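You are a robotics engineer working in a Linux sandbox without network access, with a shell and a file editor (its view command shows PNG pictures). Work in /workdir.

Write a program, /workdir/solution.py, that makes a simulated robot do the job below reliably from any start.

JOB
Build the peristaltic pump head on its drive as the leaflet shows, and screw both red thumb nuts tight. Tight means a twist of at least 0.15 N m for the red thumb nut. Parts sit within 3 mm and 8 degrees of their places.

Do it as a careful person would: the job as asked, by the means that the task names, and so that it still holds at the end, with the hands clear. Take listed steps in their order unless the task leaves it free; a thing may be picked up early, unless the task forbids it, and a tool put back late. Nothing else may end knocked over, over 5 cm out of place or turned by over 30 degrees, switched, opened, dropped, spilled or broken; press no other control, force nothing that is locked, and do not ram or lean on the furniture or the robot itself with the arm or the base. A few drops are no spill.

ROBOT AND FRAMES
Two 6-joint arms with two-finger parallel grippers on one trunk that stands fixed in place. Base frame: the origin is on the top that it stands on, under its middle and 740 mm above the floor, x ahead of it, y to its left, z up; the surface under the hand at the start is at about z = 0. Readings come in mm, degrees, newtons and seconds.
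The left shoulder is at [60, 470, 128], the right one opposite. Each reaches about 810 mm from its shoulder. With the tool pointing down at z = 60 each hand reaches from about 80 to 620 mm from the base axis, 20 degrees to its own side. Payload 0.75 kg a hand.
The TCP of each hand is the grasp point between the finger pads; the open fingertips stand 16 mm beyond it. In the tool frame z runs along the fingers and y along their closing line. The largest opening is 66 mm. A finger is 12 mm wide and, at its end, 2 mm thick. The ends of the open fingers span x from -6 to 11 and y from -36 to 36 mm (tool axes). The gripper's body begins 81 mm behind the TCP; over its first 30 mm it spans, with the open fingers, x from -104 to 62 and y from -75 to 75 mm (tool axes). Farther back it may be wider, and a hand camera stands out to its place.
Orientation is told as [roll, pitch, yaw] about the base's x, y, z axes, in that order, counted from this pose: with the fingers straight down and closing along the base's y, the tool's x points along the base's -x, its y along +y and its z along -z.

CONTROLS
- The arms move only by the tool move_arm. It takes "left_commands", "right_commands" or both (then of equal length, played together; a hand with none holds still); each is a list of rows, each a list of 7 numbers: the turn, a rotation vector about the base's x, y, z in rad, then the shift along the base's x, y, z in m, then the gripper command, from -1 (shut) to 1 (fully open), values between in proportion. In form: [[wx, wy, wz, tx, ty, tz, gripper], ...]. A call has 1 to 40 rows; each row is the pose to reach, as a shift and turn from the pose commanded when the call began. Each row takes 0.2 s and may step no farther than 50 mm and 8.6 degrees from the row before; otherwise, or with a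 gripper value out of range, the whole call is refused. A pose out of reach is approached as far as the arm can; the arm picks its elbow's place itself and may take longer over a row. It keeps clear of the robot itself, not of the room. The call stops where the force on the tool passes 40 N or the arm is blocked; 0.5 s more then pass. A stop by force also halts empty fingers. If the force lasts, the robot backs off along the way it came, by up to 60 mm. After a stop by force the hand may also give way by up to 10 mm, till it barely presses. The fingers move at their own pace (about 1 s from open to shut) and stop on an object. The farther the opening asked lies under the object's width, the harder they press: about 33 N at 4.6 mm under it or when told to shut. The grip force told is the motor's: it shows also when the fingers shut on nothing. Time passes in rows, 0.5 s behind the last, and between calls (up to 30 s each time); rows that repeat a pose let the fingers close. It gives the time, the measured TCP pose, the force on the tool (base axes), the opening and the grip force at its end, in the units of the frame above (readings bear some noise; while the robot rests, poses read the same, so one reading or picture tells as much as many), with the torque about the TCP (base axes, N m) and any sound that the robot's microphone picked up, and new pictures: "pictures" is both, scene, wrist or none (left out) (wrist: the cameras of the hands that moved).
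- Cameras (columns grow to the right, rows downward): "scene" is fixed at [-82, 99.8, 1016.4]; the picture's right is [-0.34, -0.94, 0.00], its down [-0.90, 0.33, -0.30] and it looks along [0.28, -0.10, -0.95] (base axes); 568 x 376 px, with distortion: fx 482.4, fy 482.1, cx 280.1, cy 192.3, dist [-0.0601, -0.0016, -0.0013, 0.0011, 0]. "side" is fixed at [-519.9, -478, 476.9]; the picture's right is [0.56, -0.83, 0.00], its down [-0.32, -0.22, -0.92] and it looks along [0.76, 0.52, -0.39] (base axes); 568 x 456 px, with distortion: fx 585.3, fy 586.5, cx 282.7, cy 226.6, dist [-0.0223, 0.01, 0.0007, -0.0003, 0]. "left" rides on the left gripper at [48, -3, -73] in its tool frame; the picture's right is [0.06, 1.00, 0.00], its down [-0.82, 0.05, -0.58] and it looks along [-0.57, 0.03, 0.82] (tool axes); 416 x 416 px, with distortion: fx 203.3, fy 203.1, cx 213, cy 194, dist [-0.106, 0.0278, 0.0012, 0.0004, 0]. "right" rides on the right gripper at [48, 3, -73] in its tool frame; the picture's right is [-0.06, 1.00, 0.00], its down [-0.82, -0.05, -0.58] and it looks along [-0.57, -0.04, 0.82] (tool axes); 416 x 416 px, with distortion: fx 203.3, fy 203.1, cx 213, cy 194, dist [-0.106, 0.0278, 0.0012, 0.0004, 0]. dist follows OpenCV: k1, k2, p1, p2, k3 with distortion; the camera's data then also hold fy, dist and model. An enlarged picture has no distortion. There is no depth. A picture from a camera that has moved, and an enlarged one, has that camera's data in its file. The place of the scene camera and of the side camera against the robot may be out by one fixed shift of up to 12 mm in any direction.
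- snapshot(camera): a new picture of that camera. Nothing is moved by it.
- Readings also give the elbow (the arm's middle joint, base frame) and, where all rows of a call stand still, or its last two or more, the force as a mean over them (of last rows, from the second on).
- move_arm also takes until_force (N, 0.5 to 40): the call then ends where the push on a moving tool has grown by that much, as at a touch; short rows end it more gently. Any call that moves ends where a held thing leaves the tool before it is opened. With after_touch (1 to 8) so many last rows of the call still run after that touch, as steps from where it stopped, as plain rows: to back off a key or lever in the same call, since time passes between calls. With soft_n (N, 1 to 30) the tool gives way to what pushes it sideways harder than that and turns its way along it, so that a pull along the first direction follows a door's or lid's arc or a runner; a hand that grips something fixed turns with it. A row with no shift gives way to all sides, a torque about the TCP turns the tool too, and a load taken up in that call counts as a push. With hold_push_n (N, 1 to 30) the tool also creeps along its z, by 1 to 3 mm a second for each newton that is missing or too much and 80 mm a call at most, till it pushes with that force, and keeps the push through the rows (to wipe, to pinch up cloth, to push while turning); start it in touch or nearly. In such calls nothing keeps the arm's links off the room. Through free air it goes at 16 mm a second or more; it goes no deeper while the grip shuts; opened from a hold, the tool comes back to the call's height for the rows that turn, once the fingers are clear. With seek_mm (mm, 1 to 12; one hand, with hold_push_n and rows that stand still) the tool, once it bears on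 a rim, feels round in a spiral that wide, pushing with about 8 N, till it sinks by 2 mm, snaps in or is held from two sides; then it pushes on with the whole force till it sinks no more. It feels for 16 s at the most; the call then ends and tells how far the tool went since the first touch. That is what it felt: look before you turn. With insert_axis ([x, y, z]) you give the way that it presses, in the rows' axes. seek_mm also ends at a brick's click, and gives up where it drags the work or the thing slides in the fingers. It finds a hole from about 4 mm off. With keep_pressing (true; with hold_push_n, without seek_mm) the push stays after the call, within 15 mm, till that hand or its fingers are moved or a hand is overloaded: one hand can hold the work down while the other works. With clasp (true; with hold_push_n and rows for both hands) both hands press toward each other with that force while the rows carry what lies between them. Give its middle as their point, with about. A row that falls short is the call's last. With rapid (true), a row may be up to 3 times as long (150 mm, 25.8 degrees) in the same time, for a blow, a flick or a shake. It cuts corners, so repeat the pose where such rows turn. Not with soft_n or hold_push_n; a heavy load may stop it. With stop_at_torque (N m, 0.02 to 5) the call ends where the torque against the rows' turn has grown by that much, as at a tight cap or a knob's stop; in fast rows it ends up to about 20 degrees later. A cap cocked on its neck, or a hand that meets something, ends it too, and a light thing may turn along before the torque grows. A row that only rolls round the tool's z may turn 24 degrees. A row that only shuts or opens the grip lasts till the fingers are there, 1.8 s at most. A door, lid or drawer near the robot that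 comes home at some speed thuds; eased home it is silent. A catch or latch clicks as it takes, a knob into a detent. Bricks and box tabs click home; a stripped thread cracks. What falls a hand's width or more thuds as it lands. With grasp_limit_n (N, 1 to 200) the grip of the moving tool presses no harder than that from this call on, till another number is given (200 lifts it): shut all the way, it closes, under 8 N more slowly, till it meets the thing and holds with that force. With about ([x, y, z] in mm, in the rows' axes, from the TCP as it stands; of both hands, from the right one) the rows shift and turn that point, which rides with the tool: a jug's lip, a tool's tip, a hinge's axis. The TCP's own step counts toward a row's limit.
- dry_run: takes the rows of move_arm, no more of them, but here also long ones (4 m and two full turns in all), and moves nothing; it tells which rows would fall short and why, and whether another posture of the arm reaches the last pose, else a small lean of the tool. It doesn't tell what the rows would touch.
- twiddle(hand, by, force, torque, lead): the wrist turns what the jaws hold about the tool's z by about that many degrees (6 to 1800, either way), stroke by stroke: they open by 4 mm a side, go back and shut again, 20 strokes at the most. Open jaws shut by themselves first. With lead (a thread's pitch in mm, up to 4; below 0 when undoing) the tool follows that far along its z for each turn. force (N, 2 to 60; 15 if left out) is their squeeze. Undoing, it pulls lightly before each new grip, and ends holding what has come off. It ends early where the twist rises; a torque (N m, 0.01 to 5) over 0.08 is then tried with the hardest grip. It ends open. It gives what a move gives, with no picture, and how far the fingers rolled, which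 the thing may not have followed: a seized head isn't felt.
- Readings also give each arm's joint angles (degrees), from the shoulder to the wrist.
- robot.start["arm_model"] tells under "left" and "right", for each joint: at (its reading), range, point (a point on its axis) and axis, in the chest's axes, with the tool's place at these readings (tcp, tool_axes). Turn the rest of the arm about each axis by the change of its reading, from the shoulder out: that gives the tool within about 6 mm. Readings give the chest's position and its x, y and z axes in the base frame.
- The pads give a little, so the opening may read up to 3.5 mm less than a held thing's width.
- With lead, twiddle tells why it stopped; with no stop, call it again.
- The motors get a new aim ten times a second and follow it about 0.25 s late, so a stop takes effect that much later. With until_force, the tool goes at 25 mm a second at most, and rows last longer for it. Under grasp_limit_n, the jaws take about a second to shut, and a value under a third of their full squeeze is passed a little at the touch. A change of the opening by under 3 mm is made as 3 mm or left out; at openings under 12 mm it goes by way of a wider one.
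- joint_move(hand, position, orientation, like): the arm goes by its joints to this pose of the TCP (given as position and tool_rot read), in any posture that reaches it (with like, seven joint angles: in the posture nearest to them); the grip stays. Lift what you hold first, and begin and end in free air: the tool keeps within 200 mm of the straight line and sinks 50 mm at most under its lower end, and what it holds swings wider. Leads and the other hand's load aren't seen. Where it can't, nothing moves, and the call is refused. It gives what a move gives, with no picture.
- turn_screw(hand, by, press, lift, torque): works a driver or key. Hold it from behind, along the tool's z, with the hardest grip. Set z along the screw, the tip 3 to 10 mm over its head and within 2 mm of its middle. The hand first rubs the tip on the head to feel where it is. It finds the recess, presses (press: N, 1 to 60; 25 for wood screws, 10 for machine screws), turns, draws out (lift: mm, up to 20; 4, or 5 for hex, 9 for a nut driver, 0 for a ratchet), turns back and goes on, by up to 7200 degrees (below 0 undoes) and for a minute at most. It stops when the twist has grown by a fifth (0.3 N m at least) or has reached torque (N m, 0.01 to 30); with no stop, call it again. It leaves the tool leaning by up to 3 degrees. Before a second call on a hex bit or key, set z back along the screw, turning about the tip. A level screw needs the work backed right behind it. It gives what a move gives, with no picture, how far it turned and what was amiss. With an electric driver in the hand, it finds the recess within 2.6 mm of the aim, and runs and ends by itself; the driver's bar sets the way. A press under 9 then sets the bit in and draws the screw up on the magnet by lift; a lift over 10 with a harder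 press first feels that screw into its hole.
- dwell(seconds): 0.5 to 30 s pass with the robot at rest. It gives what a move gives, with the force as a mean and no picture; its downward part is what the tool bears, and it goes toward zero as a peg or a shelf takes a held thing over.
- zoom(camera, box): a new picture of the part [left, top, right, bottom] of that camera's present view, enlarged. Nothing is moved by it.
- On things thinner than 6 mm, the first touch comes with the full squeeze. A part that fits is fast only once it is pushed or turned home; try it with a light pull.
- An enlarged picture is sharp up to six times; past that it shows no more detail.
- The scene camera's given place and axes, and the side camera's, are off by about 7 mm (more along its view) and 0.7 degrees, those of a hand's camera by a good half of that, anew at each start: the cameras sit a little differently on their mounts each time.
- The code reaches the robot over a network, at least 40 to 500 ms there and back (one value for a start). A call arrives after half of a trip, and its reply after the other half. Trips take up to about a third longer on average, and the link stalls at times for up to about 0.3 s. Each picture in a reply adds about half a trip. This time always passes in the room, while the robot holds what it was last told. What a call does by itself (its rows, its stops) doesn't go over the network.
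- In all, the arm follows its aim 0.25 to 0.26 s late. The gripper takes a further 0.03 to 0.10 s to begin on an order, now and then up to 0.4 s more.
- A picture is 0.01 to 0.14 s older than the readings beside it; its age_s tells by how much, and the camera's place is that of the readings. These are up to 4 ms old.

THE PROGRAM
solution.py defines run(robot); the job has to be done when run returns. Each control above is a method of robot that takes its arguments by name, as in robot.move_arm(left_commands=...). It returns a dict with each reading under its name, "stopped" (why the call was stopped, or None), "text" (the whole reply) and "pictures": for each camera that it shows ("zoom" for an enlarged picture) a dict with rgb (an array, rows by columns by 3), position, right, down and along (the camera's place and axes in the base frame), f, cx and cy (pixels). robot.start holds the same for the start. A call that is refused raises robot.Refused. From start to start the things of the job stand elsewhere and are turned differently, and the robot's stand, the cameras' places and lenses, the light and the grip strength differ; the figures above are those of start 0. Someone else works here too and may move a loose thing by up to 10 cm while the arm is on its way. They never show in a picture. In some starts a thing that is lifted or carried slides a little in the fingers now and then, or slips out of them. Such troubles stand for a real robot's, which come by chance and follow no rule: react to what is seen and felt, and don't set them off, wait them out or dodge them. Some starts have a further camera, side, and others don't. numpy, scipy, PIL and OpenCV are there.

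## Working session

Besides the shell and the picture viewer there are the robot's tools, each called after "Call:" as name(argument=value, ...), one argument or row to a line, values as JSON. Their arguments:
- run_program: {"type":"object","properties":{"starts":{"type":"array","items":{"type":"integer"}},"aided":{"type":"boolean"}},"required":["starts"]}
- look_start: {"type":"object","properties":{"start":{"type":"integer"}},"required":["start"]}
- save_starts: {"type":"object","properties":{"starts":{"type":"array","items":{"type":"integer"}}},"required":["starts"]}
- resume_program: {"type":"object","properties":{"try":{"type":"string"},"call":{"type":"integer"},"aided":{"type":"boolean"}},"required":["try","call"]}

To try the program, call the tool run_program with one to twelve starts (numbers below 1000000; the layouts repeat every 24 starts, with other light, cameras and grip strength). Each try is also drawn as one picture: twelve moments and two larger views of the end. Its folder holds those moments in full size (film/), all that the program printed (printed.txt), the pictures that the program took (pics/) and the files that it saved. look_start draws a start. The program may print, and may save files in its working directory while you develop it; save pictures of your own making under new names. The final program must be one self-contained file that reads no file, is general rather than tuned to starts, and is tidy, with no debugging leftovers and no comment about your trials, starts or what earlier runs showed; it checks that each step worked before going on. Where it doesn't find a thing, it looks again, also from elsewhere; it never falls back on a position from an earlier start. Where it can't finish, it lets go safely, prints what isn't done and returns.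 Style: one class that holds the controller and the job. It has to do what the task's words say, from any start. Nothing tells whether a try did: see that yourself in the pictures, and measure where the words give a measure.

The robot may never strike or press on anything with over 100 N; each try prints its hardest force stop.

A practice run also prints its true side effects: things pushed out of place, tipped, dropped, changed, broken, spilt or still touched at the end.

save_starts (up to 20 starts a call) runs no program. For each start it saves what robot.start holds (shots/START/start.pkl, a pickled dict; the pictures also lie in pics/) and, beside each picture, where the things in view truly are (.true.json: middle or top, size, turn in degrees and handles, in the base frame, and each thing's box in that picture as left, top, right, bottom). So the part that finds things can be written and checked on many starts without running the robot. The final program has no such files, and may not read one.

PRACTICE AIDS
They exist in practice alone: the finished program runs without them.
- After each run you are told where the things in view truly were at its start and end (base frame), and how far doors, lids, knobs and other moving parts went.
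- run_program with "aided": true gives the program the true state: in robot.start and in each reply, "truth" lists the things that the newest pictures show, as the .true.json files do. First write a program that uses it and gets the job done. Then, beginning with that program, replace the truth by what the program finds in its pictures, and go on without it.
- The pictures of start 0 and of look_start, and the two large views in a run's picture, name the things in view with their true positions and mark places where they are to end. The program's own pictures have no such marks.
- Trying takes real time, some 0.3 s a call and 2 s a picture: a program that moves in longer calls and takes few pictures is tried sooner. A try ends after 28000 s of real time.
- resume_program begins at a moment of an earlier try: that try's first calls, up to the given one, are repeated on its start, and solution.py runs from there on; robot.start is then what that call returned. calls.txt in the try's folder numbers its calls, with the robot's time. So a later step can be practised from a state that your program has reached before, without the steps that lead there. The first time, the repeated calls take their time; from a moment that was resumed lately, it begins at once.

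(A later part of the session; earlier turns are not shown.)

```bash
cd /workdir && cat src/c_arms.py src/d_finding.py
```

```text
# ---------------------------------------------------------------- the arms

FINGERTIP, PAD, FULL_OPENING = 16.0, 3.9, 66.0       # tool z of the tips, tool x of their middle
DOWN = np.diag([-1.0, 1.0, -1.0])
# How far an arm may differ from its readings: six joints, its foot's shift and its foot's tilt.
ARM_SPREAD = np.concatenate([np.radians([1.5, 0.7, 0.7, 3.5, 2.5, 3.0]), [6.0, 4.0, 1.5], np.radians([0.35, 0.35])])


def new_arm(name, start):
    model = start["arm_model"][name]
    chest = frame(np.array(start["chest axes"], float).T, start["chest position"])
    moving = [i for i, (low, high) in enumerate(model["range"]) if high > low]
    points = carry(chest, np.array(model["point"])[moving])
    tool = chest @ frame(Rotation.from_matrix(np.array(model["tool_axes"]).T).as_matrix(), model["tcp"])
    shoulder, elbow, wrist = points[1], points[2], points[4]
    arm = SimpleNamespace(
        name=name, side=np.sign(shoulder[1]), moving=moving, rest=np.radians(model["at"])[moving], points=points,
        axes=unit(np.array(model["axis"])[moving] @ chest[:3, :3].T), tool=tool, shoulder=shoulder,
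        upper=np.linalg.norm(elbow - shoulder), fore=np.linalg.norm(wrist - elbow),
        hand=np.linalg.norm(tool[:3, 3] - wrist), errors=np.zeros(len(ARM_SPREAD)), asked=FULL_OPENING, load=None,
        guard=new_thing("guard", frame(None, shoulder * [1, 1, 0])))
    take_readings(arm, start)
    arm.lead = np.minimum(*give(arm, arm.joints))
    arm.mount = inverse(arm.read) @ view_of(start["pictures"][name]).pose
    arm.lens = view_of(start["pictures"][name])
    return arm


def take_readings(arm, reply):
    rot = Rotation.from_euler("xyz", reply[arm.name + "_tool_rot"], degrees=True).as_matrix() @ DOWN
    arm.read = frame(rot, reply[arm.name + "_position"])
    arm.joints = solve(arm, arm.read, np.radians(reply[arm.name + "_joint angles"])[arm.moving])
    arm.opening = reply[arm.name + "_gripper_width"]
    arm.force = np.array(reply[arm.name + "_ft_force"], float)
    arm.twist = reply[arm.name + "_moment"][2]


def forward(arm, joints):
    """The tool's pose at these joint angles, and how it moves with each of them."""
    chain, points, axes = np.eye(4), [], []
    for point, axis, angle in zip(arm.points, arm.axes, joints - arm.rest):
        points.append(chain[:3, :3] @ point + chain[:3, 3])
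        axes.append(chain[:3, :3] @ axis)
        rot = turn(axis * angle)
        chain = chain @ frame(rot, point - rot @ point)
    pose = chain @ arm.tool
    return pose, np.vstack([np.cross(axes, pose[:3, 3] - np.array(points)).T, np.transpose(axes)])


def solve(arm, pose, joints):
    """The joint angles near the given ones that put the tool at a pose."""
    lengths = np.array([1, 1, 1, 200, 200, 200.0])
    for _ in range(12):
        now, slope = forward(arm, joints)
        miss, slope = gap(now, pose) * lengths, slope * lengths[:, None]
        if np.abs(miss).max() < 0.01:
            break
        joints = joints + np.clip(np.linalg.solve(slope.T @ slope + 25 * np.eye(6), slope.T @ miss), -0.3, 0.3)
    return joints


def rolled(joints, degrees):
    """These joint angles with the wrist's roll at another reading, which falls as the hand turns clockwise."""
    return np.append(joints[:5], np.radians(degrees))


def foot_error(arm, errors):
    rot = turn([errors[9], errors[10], 0.0])
    return frame(rot, arm.shoulder - rot @ arm.shoulder + errors[6:9])


def true_pose(arm, joints=None, errors=None):
    """Where the tool really is at these joint readings."""
    joints = arm.joints if joints is None else joints
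    errors = arm.errors if errors is None else errors
    return foot_error(arm, errors) @ forward(arm, joints + errors[:6])[0]


def joints_along(arm, poses):
    """What the joints will read along a path of true poses."""
    joints, stations = arm.joints + arm.errors[:6], []
    for pose in poses:
        joints = solve(arm, inverse(foot_error(arm, arm.errors)) @ pose, joints)
        stations.append(joints - arm.errors[:6])
    return stations


def give(arm, joints):
    """How far each joint sags past its aim, and how far the aim has to run ahead before the joint follows."""
    reach = np.hypot(*(carry(forward(arm, joints)[0], [0, 0, -arm.hand]) - arm.shoulder)[:2])
    return np.radians([[0.0, 0.00316 * reach - 0.15, 0.37, 0.0, 0.0, 0.0], [0.13, 0.26 + 0.00192 * reach, 0.35, 0.1, 0.16, 0.19]])


def commands(arm, stations):
    """The commanded poses that take the joints through stations, from the present one on; the last aim; and
    where friction will let the joints come to rest."""
    lead, last, resting = arm.lead, arm.joints, arm.joints
    before = last + lead - give(arm, last)[0]
    poses = [forward(arm, before)[0]]
    for joints in stations:
        (sag, play), moves = give(arm, joints), np.abs(joints - last) > 1e-7
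        lead, last = np.where(moves, np.clip(lead + 8 * (joints - last), -play, play), lead), joints
        aim, resting = last + lead - sag, np.clip(resting, last + lead - play, last + lead + play)
        shift, spin = np.split(gap(poses[-1], forward(arm, aim)[0]), 2)
        steps = [np.linalg.norm(shift) / 44, np.linalg.norm(spin) / 0.135] if moves[:5].any() else []
        count = 1 + int(max([*steps, abs(aim - before)[5] / (0.135 if steps else 0.4)]))
        poses += [forward(arm, between)[0] for between in np.linspace(before, aim, count + 1)[1:]]
        before = aim
    return poses, last + lead, resting


def rows_of(poses, opening):
    """The rows that lead from the first of some commanded poses through the others."""
    grip, rows, last = float(np.clip(2 * opening / FULL_OPENING - 1, -1, 1)), [], np.zeros(3)
    for pose in poses[1:]:
        shift, spin = np.split(gap(poses[0], pose), 2)
        last = min(spin, spin - 2 * np.pi * unit(spin), key=lambda way: np.linalg.norm(way - last))
        rows.append([*last.tolist(), *(shift / 1000).tolist(), grip])
    return rows


def trimmed(arm, miss, point):
    """Joint readings that take up a small miss at a point of the tool, sparing the joints that stick most."""
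    pose, slope = forward(arm, arm.joints + arm.errors[:6])
    slope[:3] += np.cross(slope[3:].T, pose[:3, :3] @ point).T
    weights = 1 / np.array([0.25, 0.25, 1.0, 0.01, 0.01, 0.007])
    slope, stiffness = slope * weights[:, None], np.diag(np.radians([2, 0.5, 1, 2, 2, 2]) ** -2.0)
    return arm.joints + np.linalg.solve(slope.T @ slope + stiffness, slope.T @ (miss * weights))


def posture(arm, pose):
    """How the arm stands, elbow up, with its tool at a pose (mm and degrees)."""
    shoulder = arm.shoulder + arm.errors[6:9]
    wrist = pose[:3, 3] - arm.hand * pose[:3, 2]
    reach = wrist - shoulder
    span, heading = np.linalg.norm(reach), np.arctan2(reach[1], reach[0])
    across = np.array([-np.sin(heading), np.cos(heading), 0.0])
    raised = np.arccos(np.clip((arm.upper ** 2 + span ** 2 - arm.fore ** 2) / (2 * arm.upper * span), -1, 1))
    elbow = shoulder + turn(-raised * across) @ reach * arm.upper / span
    forearm = unit(wrist - elbow)
    hinge = unit(cross(forearm, pose[:3, 2]))
    return SimpleNamespace(
        shoulder=shoulder, elbow=elbow, wrist=wrist, span=span, heading=np.degrees(heading),
        bend=np.degrees(np.arccos(np.clip(forearm @ pose[:3, 2], -1, 1))),
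        twist=np.degrees(np.arccos(np.clip(hinge @ across, -1, 1))),
        roll=np.degrees(np.arctan2(hinge @ pose[:3, 0], hinge @ pose[:3, 1])))


def strain(arm, pose):
    """How awkward a pose is for an arm: 0 is easy, and infinite is out of its reach."""
    stand = posture(arm, pose)
    spare = arm.upper + arm.fore - stand.span
    if spare < 12 or stand.span < 130 or not 15 < stand.bend < 119 or stand.twist > 75 or abs(stand.roll) > 158:
        return np.inf
    return (max(0.0, 45 - spare) / 12) ** 2 + (max(0.0, abs(stand.roll) - 100) / 40) ** 2 + (stand.twist / 45) ** 2


def tool_pose(position, yaw, swing=(0.0, 0.0, 0.0)):
    return frame(turn(swing) @ about_z(yaw) @ DOWN, position)


def heading_of(tool):
    return yaw_of(tool[:3, :3] @ DOWN)


def glide(arm, start, goal, pace=30.0):
    """Poses along a straight line; the hand turns whichever way its wrist allows."""
    ends = []
    for pose in (start, goal):
        swing, stand = swing_between(-UP, pose[:3, 2]), posture(arm, pose)
        yaw = yaw_of(turn(-swing) @ pose[:3, :3] @ DOWN)
        heading = wrap(stand.heading + 90 * arm.side) - 90 * arm.side
        ends.append(np.concatenate([pose[:3, 3], swing, [heading - stand.roll + wrap(yaw - heading + stand.roll)]]))
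    change = ends[1] - ends[0]
    count = max(np.linalg.norm(change[:3]) / pace, (np.degrees(np.linalg.norm(change[3:6])) + abs(change[6])) / 7)
    count = max(1, int(np.ceil(count)))
    return [tool_pose(at[:3], at[6], at[3:6]) for at in (ends[0] + change * (i + 1) / count for i in range(count))]


def finger_shape(opening):
    """The outline of the two fingers as the hand's camera sees it, in the tool's frame."""
    shape, sight = new_shape(), np.array([-4.0, 0.0, 9.0])
    for side in (1, -1):
        near, far, root, outer, flank = ((x, side * (opening / 2 + y), z) for x, y, z in (
            (8.8, -0.05, 16), (-1.0, -0.15, 15.8), (-21.2, 5.55, -40), (8.8, 1.75, 16), (11.6, 7.85, 2)))
        for start, end, out, pitch in ((near, far, (0, -side, 0), 1.0), (far, root, (0, -side, 0), 2.0),
                                       (outer, flank, (1, 0, 0), 1.0)):
            step = unit(np.subtract(end, start))
            add_line(shape, start + step, end - step, out + sight, out - sight, DARK, pitch=pitch)
    return shape


def finger_solids(opening, side):
    """One finger, from its root to its tip, in the tool's frame."""
    levels = [(-81, -30, 30, 5, 30), (-45, -25, 30, 5, 28), (-14, -12, 15, 1, 15), (4, -6, 11.3, 0, 7),
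              (FINGERTIP, -4, 9, 0, 2)]
    sizes = [(x0, x1, *sorted((side * (opening / 2 + y0), side * (opening / 2 + y1)))) for _, x0, x1, y0, y1 in levels]
    return [solid("box", levels[i][0], levels[i + 1][0], sizes[i], sizes[i + 1]) for i in range(len(levels) - 1)]


HAND_BODY = skin([solid("box", -115, -81, (-32, 32, -75, 75)), solid("box", -100, -70, (32, 62, -17, 17)),
                  solid("box", -165, -103, (-104, -32, -27, 27)), solid("box", -215, -115, (-35, 35, -35, 35))], 14.0)


@lru_cache(maxsize=None)
def hand_shape(opening):
    """The fingers as screens, and the hand's skin with the room that each of its points needs."""
    fingers = [finger_solids(opening, side) for side in (1, -1)]
    points = np.vstack([skin(finger[2:], 3.5) for finger in fingers] + [skin(finger[:2], 10.0) for finger in fingers]
                       + [HAND_BODY])
    return SimpleNamespace(fingers=[body(*finger) for finger in fingers], skin=points,
                           room=np.interp(-points[:, 2], [-5, 20, 80], [0.0, 1.0, 5.0]))


def camera_mount(arm, view):
    """The camera's pose on the hand, from where a picture shows the fingers; None if they aren't made out."""
    shape = finger_shape(view.opening)
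    view = SimpleNamespace(**{**vars(view), "pose": arm.mount, "screens": []})
    points, _, out, _, _ = outline(shape, arm.mount[:3, 3])
    points, out = points[points[:, 2] > -5], out[points[:, 2] > -5]
    shifts = np.stack(np.meshgrid(*[np.arange(-12.0, 13)] * 3), axis=-1).reshape(-1, 1, 3)
    light = np.log(cv2.GaussianBlur(view.rgb.mean(2), (0, 0), 1.5) + 15)
    beside, within = (sampled(light, project(view, points + step * unit(out) + shifts)) for step in (1.5, -1.5))
    guess = frame(None, shifts[np.minimum(beside - within, 0.6).mean(1).argmax(), 0])
    fit = fit_shape(shape, guess, view, (2.0, 1.0, 0.6), (8, 8, 8, 0.6, 0.6, 0.6))
    return inverse(fit.pose) @ arm.mount if fit.share > 0.7 and fit.count > 50 else None


def calibrate(arms, sightings):
    """Set the arms' errors so that all sightings of the drive agree, and give the drive's pose."""
    def unpacked(values):
        errors = {arm.name: part * ARM_SPREAD for arm, part in zip(arms, values[3:].reshape(len(arms), -1))}
        return frame(about_z(values[2]), (values[0], values[1], 0.0)), errors

    def residuals(values):
        drive, errors = unpacked(values)
        return np.concatenate([values[3:]] + [
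            gap(drive, true_pose(seen.arm, seen.joints, errors[seen.arm.name]) @ seen.in_tool) / seen.spread
            for seen in sightings])

    last = true_pose(sightings[-1].arm, sightings[-1].joints) @ sightings[-1].in_tool
    start = np.concatenate([last[:2, 3], [yaw_of(last)]] + [arm.errors / ARM_SPREAD for arm in arms])
    drive, errors = unpacked(least_squares(residuals, start, loss="soft_l1", f_scale=2.0).x)
    for arm in arms:
        arm.errors = errors[arm.name]
    return drive


def sighting(view, fit):
    spread = np.hypot(fit.error, [0.4, 0.4, 0.4, 0.25, 0.25, 0.25])
    return SimpleNamespace(arm=view.arm, joints=view.joints, in_tool=inverse(view.tool) @ fit.pose,
                           spread=np.concatenate([spread[:3], np.radians(spread[3:])]))


def placed(view):
    """A hand camera's view, put where the arm's calibration says it was taken."""
    view.tool = true_pose(view.arm, view.joints)
    view.pose = view.tool @ view.arm.mount
    view.screens = [(finger, view.tool, 0.6) for finger in hand_shape(round(view.opening)).fingers]
    return view
# ---------------------------------------------------------------- finding things

CELL = 4.0
GROUND = np.stack(np.meshgrid(np.arange(-440, 680, CELL), np.arange(-640, 640, CELL), indexing="ij"), axis=-1)
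COLOUR = {"rotor": "blue", "plate": "blue", "roller": "light", "nut": "red"}
# The patch that a thing of each colour makes: its height, and its least and greatest size (square mm).
PATCHES = {"blue": (14, 900, 4500), "light": (10, 130, 600), "red": (8, 90, 650), "brass": (3, 50, 900)}
# How a part may lie if it isn't upright: its tilt, and the step in which the tilt's direction is tried (degrees).
LIES = {"rotor": ((25, 60), (105, 45), (180, 360)), "plate": ((20, 60),), "roller": ((90, 30),),
        "nut": ((90, 30), (180, 360))}
SURE, LIKELY = 0.72, 0.5          # shares of an outline that must show in the pictures


def chroma(view):
    """Red against green, blue against green, and brightness, as logarithms."""
    red, green, blue = cv2.split(np.log(cv2.GaussianBlur(view.rgb, (0, 0), 0.8) + 6))
    return np.dstack([red - green, blue - green, green])


def table_colour(view):
    values = chroma(view).reshape(-1, 3)
    values = values[(values[:, 2] > 4.2) & (np.abs(values[:, 1]) < 0.25)]
    return np.median(values[values[:, 0] < np.percentile(values[:, 0], 10) + 0.08], axis=0)


def colours(view):
    """Masks of the colours that tell the things from the table and from each other."""
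    if view.masks is None:
        red, blue, light = cv2.split(chroma(view) - view.arm.table.astype(np.float32))
        table = (red < 0.11) & (np.abs(blue) < 0.13) & (light > -1.0)
        if table.mean() > 0.03:
            light -= np.median(light[table])
        view.masks = {"table": table & (light > -0.7), "blue": (blue - 0.5 * red > 0.38) & (light > -1.3),
                      "red": (red > 0.55) & (blue > -0.35), "brass": (blue < -0.36) & (red > 0.25),
                      "light": (red >= 0.11) & (red < 0.45) & (np.abs(blue) < 0.25) & (light > -0.45),
                      "dark": (light < -0.65) & (blue < 0.3) & (red < 0.55)}
    return view.masks


def blobs(view, colour, floor=0.0):
    """The middles of those patches of a colour that have the size of a thing, the most steeply seen first."""
    level, least, most = np.add(PATCHES[colour], (floor, 0, 0))
    mask = cv2.morphologyEx(colours(view)[colour].astype(np.uint8), cv2.MORPH_CLOSE, np.ones((3, 3)))
    _, _, stats, centres = cv2.connectedComponentsWithStats(mask)
    found = []
    for area, centre in zip(stats[1:, cv2.CC_STAT_AREA], centres[1:]):
        way, right, down = rays(view, centre + [(0, 0), (1, 0), (0, 1)])
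        size = area * np.linalg.norm(cross(right - way, down - way)) * ((view.pose[2, 3] - level) / way[2]) ** 2
        if area >= 12 and way[2] < -0.6 and least < size < most:
            found.append((way[2], tuple(centre)))
    return [centre for _, centre in sorted(found)]


def chart(views, colour, level, screens):
    """A map of a level plane: 1 where the views show this colour, -1 where another, 0 where none sees it."""
    points = np.dstack([GROUND, np.full(GROUND.shape[:2], level)])
    votes, weights = 0.0, 1e-3
    for view in views:
        clear = np.ones(view.rgb.shape[:2], np.float32)
        for shape, pose, _ in [*screens, *view.screens]:
            corners = carry(pose, shape.skin)
            corners = corners[(corners - view.pose[:3, 3]) @ view.pose[:3, 2] > 5]
            if len(corners):
                cv2.fillConvexPoly(clear, cv2.convexHull(project(view, corners).astype(np.int32)), 0)
        pixels = project(view, points)
        weight = sampled(clear, pixels) * np.maximum(unit(view.pose[:3, 3] - points)[..., 2] - 0.45, 0) ** 2
        votes = votes + weight * sampled(2 * colours(view)[colour].astype(np.float32) - 1, pixels)
        weights = weights + weight
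    return (votes / weights).astype(np.float32)


def best_match(ground, stencil, radius):
    """The pose at which a map agrees best with a stencil (weights as a function of x and y), and how well."""
    steps = np.arange(-(radius // CELL), radius // CELL + 1) * CELL
    cells = np.stack(np.meshgrid(steps, steps, [0.0], indexing="ij"), axis=-1)[:, :, 0]
    best = (-1.0, None)
    for yaw in range(0, 360, 3):
        weights = stencil(cells @ about_z(yaw)).astype(np.float32)
        scores = cv2.filter2D(ground, -1, weights / np.abs(weights).sum(), borderType=cv2.BORDER_CONSTANT)
        cell = np.unravel_index(scores.argmax(), scores.shape)
        if scores[cell] > best[0]:
            best = (float(scores[cell]), frame(about_z(yaw), (*GROUND[cell], 0.0)))
    return best


def leaflet_stencil(points):
    """Bare table before the leaflet's front edge and beside its corners, and none behind the edge."""
    aside, behind = np.abs(points[..., 0]) - 210, points[..., 1] + 96
    return ((aside < 0) * ((-24 < behind) & (behind < 0)) - 1.0 * ((aside < 0) & (0 < behind) & (behind < 24))
            + 4.0 * ((4 < aside) & (aside < 40) & (-8 < behind) & (behind < 20)))


def cassette_stencil(points):
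    outside = distance(SHAPES["cassette"].solids, points + [0, 0, 25])
    return 1.5 * (outside < -0.5) - 1.0 * ((9 < outside) & (outside < 16))


def rest_stencil(points):
    outside = distance(SHAPES["rest"].solids, points + [0, 0, 1])
    return 1.0 * ((5 < outside) & (outside < 16)) - 0.8 * (outside < -0.5)


def merit(fit):
    """By how many the edge samples that show outnumber those that don't."""
    return fit.count * (2 - 1 / fit.share) if fit.count else -np.inf


def filled(view, kind, pose):
    """The share of a thing's silhouette that has its colour."""
    shape, inside = SHAPES[kind].rough or SHAPES[kind], np.zeros(view.rgb.shape[:2], np.uint8)
    cv2.fillConvexPoly(inside, cv2.convexHull(np.round(project(view, carry(pose, shape.skin))).astype(np.int32)), 1)
    inside = cv2.erode(inside, np.ones((3, 3))) > 0
    return colours(view)[COLOUR[kind]][inside].sum() / (inside.sum() - 0.7 * colours(view)["dark"][inside].sum() + 1)


def best_fit(kind, guesses, view, reach, spread, screens=()):
    """The best of the fits from several guesses; a disc's pins or holes are tried all round."""
    shape, distinct = SHAPES[kind], []
    fits = [fit_shape(shape, guess, view, (reach, (reach + 2.6) / 2, 2.6), spread, screens) for guess in guesses]
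    for fit in sorted(fits, key=merit, reverse=True):
        if len(distinct) < 3 and all(np.linalg.norm(gap(fit.pose, other.pose)[3:]) > 0.15 for other in distinct):
            distinct.append(fit)
    if kind in ("rotor", "plate"):
        spun = [fit_shape(shape, fit.pose @ frame(about_z(yaw)), view, (1.6,), spread, screens)
                for fit in distinct for yaw in range(-45, 45, 6)]
        distinct = sorted(spun, key=merit)[-3:]
    return max((fit_shape(shape, fit.pose, view, (2.0, 1.0, 0.6), spread, screens) for fit in distinct), key=merit)


def fit_drive(kind, view, pixel, height):
    """The drive's pose, given the pixel of a point on its shaft."""
    x, y, _ = on_level(view, [pixel], height)[0]
    guesses = [frame(about_z(yaw), (x, y, 0.0)) for yaw in range(0, 360, 15)]
    return best_fit(kind, guesses, view, 12.0, (5, 5, 12, 4, 4, 10))


def recognise(view, colour, pixel, screens):
    """The part that a picture shows at a pixel, upright or however else it lies; None if there is none."""
    def resting(kind, rot):
        shape = SHAPES[kind]
        height = ((shape.middle - shape.skin) @ rot[2]).max() + (12 if kind == "plate" else 0)
        return frame(rot, on_level(view, [pixel], height)[0] - rot @ shape.middle)

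    best, kinds = None, [kind for kind in LIES if COLOUR[kind] == colour]
    for askew in (False, True):
        for kind in kinds:
            rots = [turn(np.radians(tilt) * about_z(heading)[0]) for tilt, step in LIES[kind]
                    for heading in range(0, 360, step)] if askew else [np.eye(3)]
            guesses = [pose for pose in (resting(kind, rot) for rot in rots) if filled(view, kind, pose) > 0.45]
            if guesses:
                spread = (6, 6, 10 if kind == "plate" else 4, *((10, 10) if askew else (1.5, 1.5)), 10)
                fit = best_fit(kind, guesses, view, SHAPES[kind].radius / 5 + 2, spread, screens)
                fit.kind, fit.merit = kind, merit(fit) * (0.8 if askew else 1.0)
                if fit.share > LIKELY and fit.count >= 40 and filled(view, kind, fit.pose) > 0.6 \
                        and (not best or fit.merit > best.merit):
                    best = fit
        if best and best.share > SURE:
            break
    return best
```

```bash
cd /workdir && cat src/e_planning.py
```

```text
# ---------------------------------------------------------------- planning grips and routes

def grip_table(point, depth, across, width, play, yaws, leans, cost=0.0):
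    """Ways to hold a part: this point of it lies between the pads, depth above the fingertips."""
    grips = []
    for lean in leans:
        for yaw in yaws:
            rot = about_z(yaw) @ turn([0.0, np.radians(lean), 0.0]) @ DOWN
            grips.append(SimpleNamespace(
                tool=frame(rot, point - rot @ [across, 0.0, FINGERTIP - depth]), yaw=yaw, lean=lean,
                style=(width, depth, lean), width=width, opening=min(FULL_OPENING, width + 2 * play), cost=cost + (abs(lean) / 15) ** 1.5))
    return grips


ALL_ROUND, LEANS = range(0, 360, 15), (0, 15, -15, 30, -30, 45, -45)
GRIPS = {
    "rotor": (grip_table((0, 0, 20), 7, 2.0, 21.0, 6, range(45, 360, 90), [0])
              + grip_table((0, 0, 3), 2, 2.5, 58.0, 4, ALL_ROUND, LEANS[:5], 4.0)),
    "roller": grip_table((0, 0, 12), 7, 2.5, 16.0, 6, ALL_ROUND, LEANS),
    "plate": grip_table((0, 0, 5), 4, 2.5, 58.0, 4, ALL_ROUND, LEANS[:5]),
    "cassette": grip_table((0, 62, 16), 9, 2.5, 24.0, 7, (90, 270), LEANS[:5]),
    "nut": grip_table((0, 0, 9.5), 6, 0.5, 20.4, 6, ALL_ROUND, LEANS),
}
SYMMETRY = {"rotor": 90, "roller": 15, "plate": 90, "cassette": 360, "nut": 15}
STANDOFF, WIDE_BERTH, TRAVEL_HEIGHT = 45.0, 22.0, 190.0


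def backed_off(tool, length):
    return tool @ frame(None, (0, 0, -length))


def raised(pose, height):
    return frame(pose[:3, :3], pose[:3, 3] + height * UP)


def room(arm, tool, opening, things, load=None, floor=0.0):
    """How far (mm) the hand, what it holds and the forearm stay from the table and the things."""
    hand, stand = hand_shape(round(opening)), posture(arm, tool)
    points = [carry(tool, hand.skin), np.linspace(stand.elbow, stand.wrist, 12)]
    needs = [hand.room, np.full(12, 40.0)]
    if load:
        points.append(carry(tool @ load.in_tool, load.shape.skin))
        needs.append(np.zeros(len(load.shape.skin)))
    points, needs = np.vstack(points), np.concatenate(needs)
    least = min(WIDE_BERTH + 20, (points[:, 2] - floor - needs).min())
    for thing in things:
        near = ((points - middle_of(thing)) ** 2).sum(1) < (thing.shape.radius + thing.doubt + least + needs) ** 2
        if near.any():
            apart = distance(thing.shape.solids, carry(inverse(thing.pose), points[near]))
            least = min(least, (apart - needs[near]).min() - thing.doubt)
    return least


def hold_cost(arm, part, pose, tool, opening, things, clear):
    """What speaks against holding a part that lies at a pose; clear tells the hand's way from there into the open."""
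    stations = [tool, clear(tool, STANDOFF / 3), clear(tool, STANDOFF)]
    cost = max(strain(arm, station) for station in stations)
    if cost == np.inf or any(np.linalg.norm(gap(tool, bar) * [1, 1, 1, 60, 60, 60]) < 12 for bar in part.barred):
        return np.inf
    floor = lowest(part.shape, pose)
    least = min(room(arm, station, opening, things, floor=floor if floor < 4 else 0.0) for station in stations)
    if least < 0.5:
        return np.inf
    return cost + 12 / (least + 0.5) + max(0.0, 6 - room(arm, tool, opening, [arm.guard], floor=-50)) / 1.5


def best_put(arm, part, in_tool, opening, places, things):
    """The cost and pose of the easiest way to put a held part at one of some places, and that place."""
    grip = inverse(in_tool)
    poses = [(place @ frame(about_z(spin)), place) for place in places for spin in range(0, 360, SYMMETRY[part.kind])]
    return min([(hold_cost(arm, part, pose, pose @ grip, opening, things, raised), pose, place) for pose, place in poses]
               + [(np.inf, None, None)], key=lambda option: option[0])


def best_transfer(arms, part, places, things, square=False):
    """The best way in which one hand can take a part and put it at one of some places; None if there is none."""
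    styles, best = {}, SimpleNamespace(cost=np.inf)
    for grip in GRIPS[part.kind]:
        if not (square and grip.lean):
            styles.setdefault((grip.style, grip.yaw % SYMMETRY[part.kind]), []).append(grip)
    for grips in sorted(styles.values(), key=lambda grips: grips[0].cost):
        for arm in arms if grips[0].cost < best.cost else []:
            cost, grip = min(((grip.cost + hold_cost(arm, part, part.pose, part.pose @ grip.tool, grip.opening,
                                                     things, backed_off), grip) for grip in grips), key=lambda pair: pair[0])
            if cost < best.cost:
                cost += best_put(arm, part, inverse(grip.tool), grip.opening, places, things)[0]
                if cost < best.cost:
                    best = SimpleNamespace(arm=arm, grip=grip, cost=cost)
    return best if best.cost < np.inf else None


def sweep(arm, opening, things):
    """The least and the greatest roll (degrees) through which the wrist can turn freely where it is."""
    ends, needed = [], min(10.0, room(arm, true_pose(arm), opening, things) - 1)
    for step in (-10, 10):
        roll = np.degrees(arm.joints[5])
        while (roll + step) / step < 16 and room(arm, true_pose(arm, rolled(arm.joints, roll + step)), opening, things) > needed:
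            roll += step
        ends.append(roll)
    return ends


def free_spots(table, radius, arms, things):
    """Bare places on the table, those first that are roomy and that both hands reach."""
    bare = cv2.distanceTransform((table > 0.4).astype(np.uint8), cv2.DIST_L2, 5)[::3, ::3] * CELL
    points = np.pad(GROUND[::3, ::3][bare > radius + 6], ((0, 0), (0, 1)), constant_values=3.0)
    free = np.min([distance(thing.shape.solids, carry(inverse(thing.pose), points)) - thing.doubt for thing in things], axis=0)
    reach = np.max([np.linalg.norm((points - arm.shoulder)[:, :2], axis=1) for arm in arms], axis=0)
    spots = []
    for index in np.argsort(np.maximum(reach - 520, 0) - np.minimum(free - radius, 50)):
        if free[index] > radius + 12 and all(np.linalg.norm(points[index] - spot) > 30 for spot in spots):
            spots.append(points[index])
            if len(spots) == 12:
                break
    return [spot * [1, 1, 0] for spot in spots]


def within_reach(arm, position, yaw):
    """An easy pose with the fingers down, as near as may be to the one asked for."""
    easy = np.array([220.0, 200.0 * arm.side, position[2]])
    for share in np.linspace(0, 1, 21):
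        for change in (0, 30, -30, 60, -60, 90, -90, 135, -135, 180):
            pose = tool_pose(position + share * (easy - position), yaw + change)
            if strain(arm, pose) < 3:
                yield pose


def route(arm, goal, opening, things):
    """A path to a pose that gives everything a wide berth, except as it begins and ends; None if there is none."""
    start, chance, things = true_pose(arm), np.random.default_rng(0), [*things, arm.guard]
    ends = [(pose[:3, 3], room(arm, pose, opening, things, arm.load)) for pose in (start, goal)]

    def leg(first, last, berth):
        least = np.inf
        for pose in glide(arm, first, last, 12.0):
            free = room(arm, pose, opening, things, arm.load)
            need = min([berth] + [at_end - 1.5 + 0.15 * np.linalg.norm(pose[:3, 3] - end) for end, at_end in ends])
            if free < need or (strain(arm, pose) == np.inf and np.linalg.norm(pose[:3, 3] - ends[0][0]) > 30):
                return None
            least = min(least, free)
        return glide(arm, first, last, float(np.clip(1.2 * least, 12, 36)))

    def over(pose, scatter):
        height = max(TRAVEL_HEIGHT - pose[2, 3], 0.0)
        stop = raised(pose, height * (1 - scatter * chance.random()))
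        return nudged(stop, scatter * chance.normal(size=6) * [45, 45, 25, 0.15, 0.15, 0.3])

    for attempt in range(400):
        scatter, stops = min(max(attempt - 1, 0) / 25, 1.0), [start, goal]
        if attempt:
            stops[1:1] = [over(start, scatter), over(goal, scatter)]
        if attempt and attempt % 2 == 0:
            middle = (stops[1][:3, 3] + stops[2][:3, 3]) / 2 + scatter * chance.normal(size=3) * [90, 70, 20]
            middle[2] = max(middle[2], TRAVEL_HEIGHT)
            stops.insert(2, next(within_reach(arm, middle, heading_of(stops[chance.integers(1, 3)])), start))
        path = []
        for first, last in zip(stops, stops[1:]):
            poses = leg(first, last, WIDE_BERTH if attempt < 150 else WIDE_BERTH / 2)
            if poses is None:
                break
            path += poses
        else:
            return path
    return None
```

```bash
cd /workdir && sed -n 1,310p src/m_control.py
```

```text
# ---------------------------------------------------------------- the controller and the job

ORDER = ["rotor", "roller", "roller", "roller", "roller", "plate", "cassette", "nut", "nut"]
# Where each part goes: rollers and plate on the rotor, the others on the drive.
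SEATS = {"rotor": [(0, 0, COLLAR)], "roller": [(*pin, ROTOR_DISC) for pin in PINS], "plate": [(0, 0, ROTOR_HUB)],
         "cassette": [(0, 0, DECK)], "nut": [(0, 0, COLLAR + ROTOR_HUB + 8), (*STUD, DECK + 26)]}
# The heights above its seat at which a part meets the pins or the shaft that it goes on, and its holes.
ENTRIES = {"rotor": (46.5, 23.0), "roller": (26.0,), "plate": (21.0, 6.5), "cassette": (36.5, 14.0)}
HOLES = {"plate": PINS, "cassette": (STUD, *DOWELS)}
# Where a hand goes to look the table over: x, y to its own side, and the way that its camera faces.
LOOKOUTS = [(130, 280, -90), (170, 70, -90), (240, 100, 0), (200, 0, -45), (230, 260, 0), (120, 180, 170),
            (200, 150, 90), (60, 200, -130), (330, 330, 20), (0, 260, 150)]
PITCH = 1.0                       # of the threads (mm)
TIGHT, AMPLE = 0.15, 0.22         # the least twist of a tight nut, and one that leaves no doubt (N m)


def holes_of(part):
    """Where the mouths of a held part's holes are, in the tool's frame."""
    return carry(part.in_tool, [(*hole, 0.0) for hole in HOLES.get(part.kind, [(0, 0)])])


class PumpBuilder:
    def __init__(self, robot):
        self.robot = robot
        self.arms = [new_arm(name, robot.start) for name in ("right", "left")]
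        self.mast = new_thing("mast", np.eye(4), 15.0)
        self.feet = [new_thing("arm foot", arm.guard.pose, 3.0) for arm in self.arms]
        self.things, self.mounted, self.done = [self.mast, *self.feet], [], 0
        self.drive, self.table, self.at_work, self.last_seen = new_thing("drive", np.eye(4)), None, None, {}

    def others(self, *spared):
        return [thing for thing in self.things if not any(thing is one for one in spared)]

    def loose(self, *kinds):
        return [thing for thing in self.things if thing.loose and thing.kind in kinds]

    def screens(self, *spared):
        return [(thing.shape, thing.pose, min(thing.doubt, 4.0) + 0.4) for thing in self.others(*spared)
                if thing.kind != "rest"]

    # -------- moving

    def heard(self, reply):
        for arm in self.arms:
            take_readings(arm, reply)
        return reply

    def steer(self, arm, stations, opening=None, hold=1, **options):
        """Take the joints through stations, the last of which is held for some rows more; tell why it stopped."""
        if opening is not None:
            arm.asked = opening
        poses, aim, resting = commands(arm, stations)
        poses += poses[-1:] * hold
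        stopped = None
        while len(poses) > 1 and not stopped:
            rows, poses = rows_of(poses[:37], arm.asked), poses[36:]
            stopped = self.heard(self.robot.move_arm(**{arm.name + "_commands": rows}, **options))["stopped"]
        most = give(arm, arm.joints)[1] + 0.005
        arm.lead = np.zeros(6) if stopped else np.clip(aim - 0.3 * resting - 0.7 * arm.joints, -most, most)
        if arm.load and not arm.asked and arm.opening < arm.load.width - 5:
            self.lose(arm)
        return stopped

    def lose(self, arm):
        part, arm.load = arm.load, None
        self.last_seen[part.kind] = true_pose(arm)[:3, 3]
        raise RuntimeError("the %s has slipped out of the hand" % part.kind)

    def slide(self, arm, goal, pace=10.0, **options):
        return self.steer(arm, joints_along(arm, glide(arm, true_pose(arm), goal, pace)), **options)

    def set_jaws(self, arm, opening):
        self.steer(arm, [arm.joints], opening, hold=0)

    def settle(self, arm, goal, slack, points=((0.0, 0.0, FINGERTIP),)):
        """Edge up to a pose till some points of the tool are within slack (mm) of their places, sideways."""
        for _ in range(6):
            now = true_pose(arm)
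            shifts, spin = carry(goal, points) - carry(now, points), gap(now, goal)[3:]
            if np.linalg.norm(shifts[:, :2], axis=1).max() < slack and abs(shifts[0, 2]) < 2 and np.linalg.norm(spin) < 0.016:
                break
            if np.abs(shifts).max() > 5 or np.linalg.norm(spin) > 0.04:
                self.slide(arm, goal, 8.0)
            else:
                self.steer(arm, [trimmed(arm, np.concatenate([shifts.mean(0), spin]), np.mean(points, axis=0))])

    def press_on(self, arm, goal, force):
        """Move gently to a pose, unless something is in the way; tell by how much the hand stays above it."""
        above = true_pose(arm)[2, 3] - goal[2, 3]
        for _ in range(4):
            before, stopped = above, self.slide(arm, goal, 4.0, until_force=force)
            above = true_pose(arm)[2, 3] - goal[2, 3]
            if above < 1.2 or (stopped and before - above < 1.0):
                break
        return above

    def roll(self, arm, degrees, sink=0.0, **options):
        """Turn the wrist to a reading, after sinking a little if that is asked."""
        joints = trimmed(arm, np.array([0, 0, -sink, 0, 0, 0]), np.zeros(3))
        return self.steer(arm, [joints] * bool(sink) + [rolled(joints, degrees)], hold=0, **options)

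    def may_go(self, arm, poses):
        """Whether the robot would follow these poses, which it doesn't where it might meet itself."""
        rows = rows_of(commands(arm, joints_along(arm, poses))[0], arm.asked)
        return not any(key.endswith("fall short") for key in self.robot.dry_run(**{arm.name + "_commands": rows}))

    def travel(self, arm, goal, opening=None):
        """Go to a pose through the open, once the other arm is out of the way."""
        if self.at_work and self.at_work is not arm:
            self.park(self.at_work)
        self.at_work = arm
        opening = arm.asked if arm.load or opening is None else opening
        path = route(arm, goal, max(opening, arm.opening), self.things)
        if path is None:
            raise RuntimeError("no free way for the %s hand" % arm.name)
        stopped = self.steer(arm, joints_along(arm, path), opening, hold=2)
        if stopped:
            raise RuntimeError("the %s hand was stopped on its way" % arm.name)

    def park(self, arm):
        self.travel(arm, tool_pose([200, 360 * arm.side, 300], -45 * arm.side), FULL_OPENING)
        self.at_work = None

    def go_over(self, arm, point, height, yaw):
        """Go, fingers down, to the free place nearest to the one above a point."""
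        for pose in within_reach(arm, np.array([point[0], point[1], height], float), yaw):
            if room(arm, pose, FULL_OPENING, [*self.things, arm.guard], arm.load) > WIDE_BERTH:
                return self.travel(arm, pose, FULL_OPENING)
        raise RuntimeError("no free place to look from")

    def face(self, point, height):
        """Bring the nearer hand's camera to bear on a point, and give that arm."""
        arm = min(self.arms, key=lambda arm: np.linalg.norm(arm.shoulder - point))
        outward = unit((point - arm.shoulder) * [1, 1, 0])
        self.go_over(arm, point - 0.3 * height * outward, point[2] + height, np.degrees(np.arctan2(outward[1], outward[0])))
        return arm

    # -------- looking

    def seen_by(self, arm, picture):
        view = view_of(picture)
        view.arm, view.joints, view.opening = arm, arm.joints, arm.opening
        placed(view)
        if arm.load:
            view.screens.append((arm.load.shape, view.tool @ arm.load.in_tool, 1.0))
        return view

    def look(self, arm):
        return self.seen_by(arm, self.robot.snapshot(camera=arm.name)["pictures"][arm.name])

    def zoom(self, arm, point, radius):
        """An enlarged picture of what lies within a radius of a point."""
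        lens, size = arm.lens, arm.lens.rgb.shape[0]
        lens.pose = true_pose(arm) @ arm.mount
        ring = project(lens, point + radius * np.vstack([lens.pose[:3, :2].T, -lens.pose[:3, :2].T]))
        half = float(np.clip(np.ptp(ring, axis=0).max() / 2, size / 12, size / 2))
        x, y = np.clip((ring.min(0) + ring.max(0)) / 2, half, size - half).tolist()
        reply = self.robot.zoom(camera=arm.name, box=[x - half, y - half, x + half, y + half])
        return self.seen_by(arm, reply["pictures"]["zoom"])

    def place_camera(self, arm):
        """Find out how the camera sits on the hand; tell whether that worked."""
        mount = camera_mount(arm, self.zoom(arm, carry(true_pose(arm), [0, 0, 8]), 50))
        if mount is not None:
            arm.mount = mount
        return mount is not None

    def sight_drive(self, arm, wide):
        """A sighting of the drive, if the arm's wide view shows its collar or what sits on that."""
        colour, height = ("blue", COLLAR + ROTOR_PIN / 2) if self.mounted else ("brass", COLLAR)
        for pixel in blobs(wide, colour, DECK)[:3]:
            fit = fit_drive(self.drive.kind, wide, pixel, height)
            if fit.share > LIKELY:
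                view = self.zoom(arm, carry(fit.pose, [0, 14, DECK]), 105)
                fit = fit_shape(self.drive.shape, fit.pose, view, (3, 2, 1, 0.6), (3, 3, 4, 3, 3, 3))
                if fit.share > LIKELY:
                    return sighting(view, fit)
        return None

    def survey(self):
        """Look the table over with both hands, and learn from the drive how the arms differ from their readings."""
        for arm in self.arms:
            self.park(arm)
        views, sightings = [], []
        for arm in self.arms:
            known, found = False, None
            for number, (x, y, yaw) in enumerate(LOOKOUTS):
                if number >= 2 and found:
                    break
                self.go_over(arm, (x, y * arm.side), 300, yaw * arm.side)
                known = known or self.place_camera(arm)
                views.append(self.look(arm))
                if number == 0:
                    arm.table = table_colour(views[-1])
                elif known:
                    found = self.sight_drive(arm, views[-1])
            if not found:
                raise RuntimeError("the %s hand doesn't find the drive" % arm.name)
            sightings.append(found)
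            self.things = [*self.others(self.drive), self.drive]
            self.drive.pose = calibrate(self.arms, sightings)
            for height, yaw in ((215, -10), (190, -150)):
                self.go_over(arm, middle_of(self.drive), height, yaw * arm.side)
                view = self.zoom(arm, carry(self.drive.pose, [0, 14, DECK]), 105)
                fit = fit_shape(self.drive.shape, self.drive.pose, view, (16, 8, 4, 2, 1, 0.6), (12, 12, 8, 4, 4, 5))
                if fit.share > LIKELY:
                    sightings.append(sighting(view, fit))
                    self.drive.pose = calibrate(self.arms, sightings)
        self.map_table([placed(view) for view in views])

    def map_table(self, views):
        for view in views:
            self.refresh(self.mast, view, 6.0)
        for arm in self.arms:
            arm.guard.pose[:2, 3] = arm.shoulder[:2] + arm.errors[6:8]
        self.table = chart(views, "table", 0.0, self.screens())
        for kind, stencil, radius, least in (("leaflet", leaflet_stencil, 290, LIKELY), ("rest", rest_stencil, 112, SURE)):
            agreement, pose = best_match(self.table, stencil, radius)
            if agreement > least:
                self.things.append(new_thing(kind, pose, 10.0 if kind == "leaflet" else 6.0))
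        self.take_stock(views)

    def refresh(self, thing, view, doubt):
        """Bring the place of a thing up to date, if a wide view shows it near where it was."""
        reach = thing.doubt + 6
        fit = fit_shape(thing.shape, thing.pose, view, (reach, reach / 2, 2.6, 2.0), (reach, reach, 1.5, 0.3, 0.3, 3),
                        self.screens(thing))
        if fit.share > LIKELY and fit.count > 20:
            thing.pose, thing.doubt = fit.pose, doubt

    def take_stock(self, views):
        """Note the loose parts that these views show and that aren't known yet."""
        held = [arm.load for arm in self.arms if arm.load]
        if not any(thing.kind == "cassette" for thing in self.things + self.mounted + held):
            agreement, pose = best_match(chart(views, "dark", 24.0, self.screens()), cassette_stencil, 100)
            if agreement > LIKELY:
                self.things.append(new_thing("cassette", pose, 5.0, True))
        for colour in ("blue", "red", "light"):
            patches = [(rays(view, [pixel])[0, 2], view, pixel) for view in views for pixel in blobs(view, colour)]
            for _, view, pixel in sorted(patches, key=lambda patch: patch[0]):
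                place, screens = on_level(view, [pixel], PATCHES[colour][0]), self.screens(*self.loose(*COLOUR))
                twins = [thing for thing in self.things if COLOUR.get(thing.kind) == colour
                         and np.linalg.norm(middle_of(thing) - place) < thing.shape.radius + 2 * thing.doubt]
                if not twins and not screened(place, view.pose[:3, 3], screens + view.screens[2:])[0]:
                    fit = recognise(view, colour, pixel, screens)
                    if fit:
                        self.things.append(new_thing(fit.kind, fit.pose, 5.0, True))

    def review(self, arm, point, *spared):
        """Bring what lies round a point up to date."""
        view = self.look(arm)
        for thing in self.others(*spared, *self.mounted):
            if thing.shape.edges and thing is not self.drive \
                    and distance(thing.shape.solids, carry(inverse(thing.pose), point)) < 70:
                self.refresh(thing, view, 1.5)
        self.take_stock([view])

    def examine(self, arm, part):
        """Look at a loose part from close by and bring its pose up to date; forget it if it isn't there."""
        view = self.zoom(arm, middle_of(part), part.shape.radius + 14 + 3 * part.doubt)
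        screens = [(thing.shape, thing.pose, 0.5) for thing in self.others(part) if not thing.loose]
        upright = tilt_of(part.pose) < 5
        guess = frame(about_z(yaw_of(part.pose)), part.pose[:3, 3]) if upright else part.pose
        spread = (8, 8, 4, 1.5, 1.5, 8) if upright else (8, 8, 4, 6, 6, 8)
        spins = (0, 6, -6) if part.kind == "cassette" else (0,)
        fit = best_fit(part.kind, [guess @ frame(about_z(spin)) for spin in spins], view, 5 + 2 * part.doubt, spread, screens)
        if part.kind in COLOUR and not (upright and fit.share > SURE and filled(view, part.kind, fit.pose) > 0.6):
            near = [pixel for pixel in blobs(view, COLOUR[part.kind])
                    if np.linalg.norm(on_level(view, [pixel], middle_of(part)[2]) - middle_of(part)) < 35]
            other = recognise(view, COLOUR[part.kind], near[0], screens) if near else None
            if other and other.merit > merit(fit):
                fit, part.kind, part.shape = other, other.kind, SHAPES[other.kind]
        if fit.share < LIKELY:
            self.things, self.last_seen[part.kind] = self.others(part), middle_of(part)
            return False
        part.pose, part.doubt = fit.pose, 0.0
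        return True

    def find(self, kind):
        """The likeliest loose part of a kind; if none is known, the hands go looking for one."""
        def known():
            return [part for part in self.loose(kind) if part.strikes < 6]

        if not known() and kind in self.last_seen:
            self.take_stock([self.look(self.face(self.last_seen.pop(kind) * [1, 1, 0], 240))])
        for lookouts, height in ((LOOKOUTS[:2], 300), (LOOKOUTS[2:], 240)):
            for arm in sorted(self.arms, key=lambda arm: arm is not self.at_work):
                for x, y, yaw in lookouts:
                    if not known():
                        self.go_over(arm, (x, y * arm.side), height, yaw * arm.side)
                        self.take_stock([self.look(arm)])
        if not known():
            raise LookupError("no %s is to be seen that a hand can take" % kind)
        return min(known(), key=lambda part: (part.strikes // 2, part.doubt > 0 and tilt_of(part.pose) > 45))

    def check_load(self, arm):
        """See how the held part sits in the fingers."""
        part = arm.load
        view = self.zoom(arm, carry(true_pose(arm) @ part.in_tool, part.shape.middle), part.shape.radius + 10)
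        view.pose, view.screens = arm.mount, [(finger, np.eye(4), margin) for finger, _, margin in view.screens[:2]]
        fit = fit_shape(part.shape, part.in_tool, view, (4, 2, 1, 0.6), (3, 0.5, 2, 1, 3, 3))
        if fit.share < (SURE if np.linalg.norm(gap(part.in_tool, fit.pose)[:3]) > 1.5 else LIKELY):
            guesses = [nudged(part.in_tool, np.array([x, 0, z, 0, tip, 0])) for x, z in ((0, 0), (0, 5), (5, 0), (-5, 0))
                       for tip in (0.0, 0.25, -0.25)]
            fit = max(fit, best_fit(part.kind, guesses, view, 7.0, (5, 0.5, 5, 1, 10, 6)), key=merit)
        if fit.share < LIKELY:
            raise RuntimeError("the %s isn't made out in the fingers" % part.kind)
        part.in_tool = fit.pose

    def move_drive(self, pose):
```

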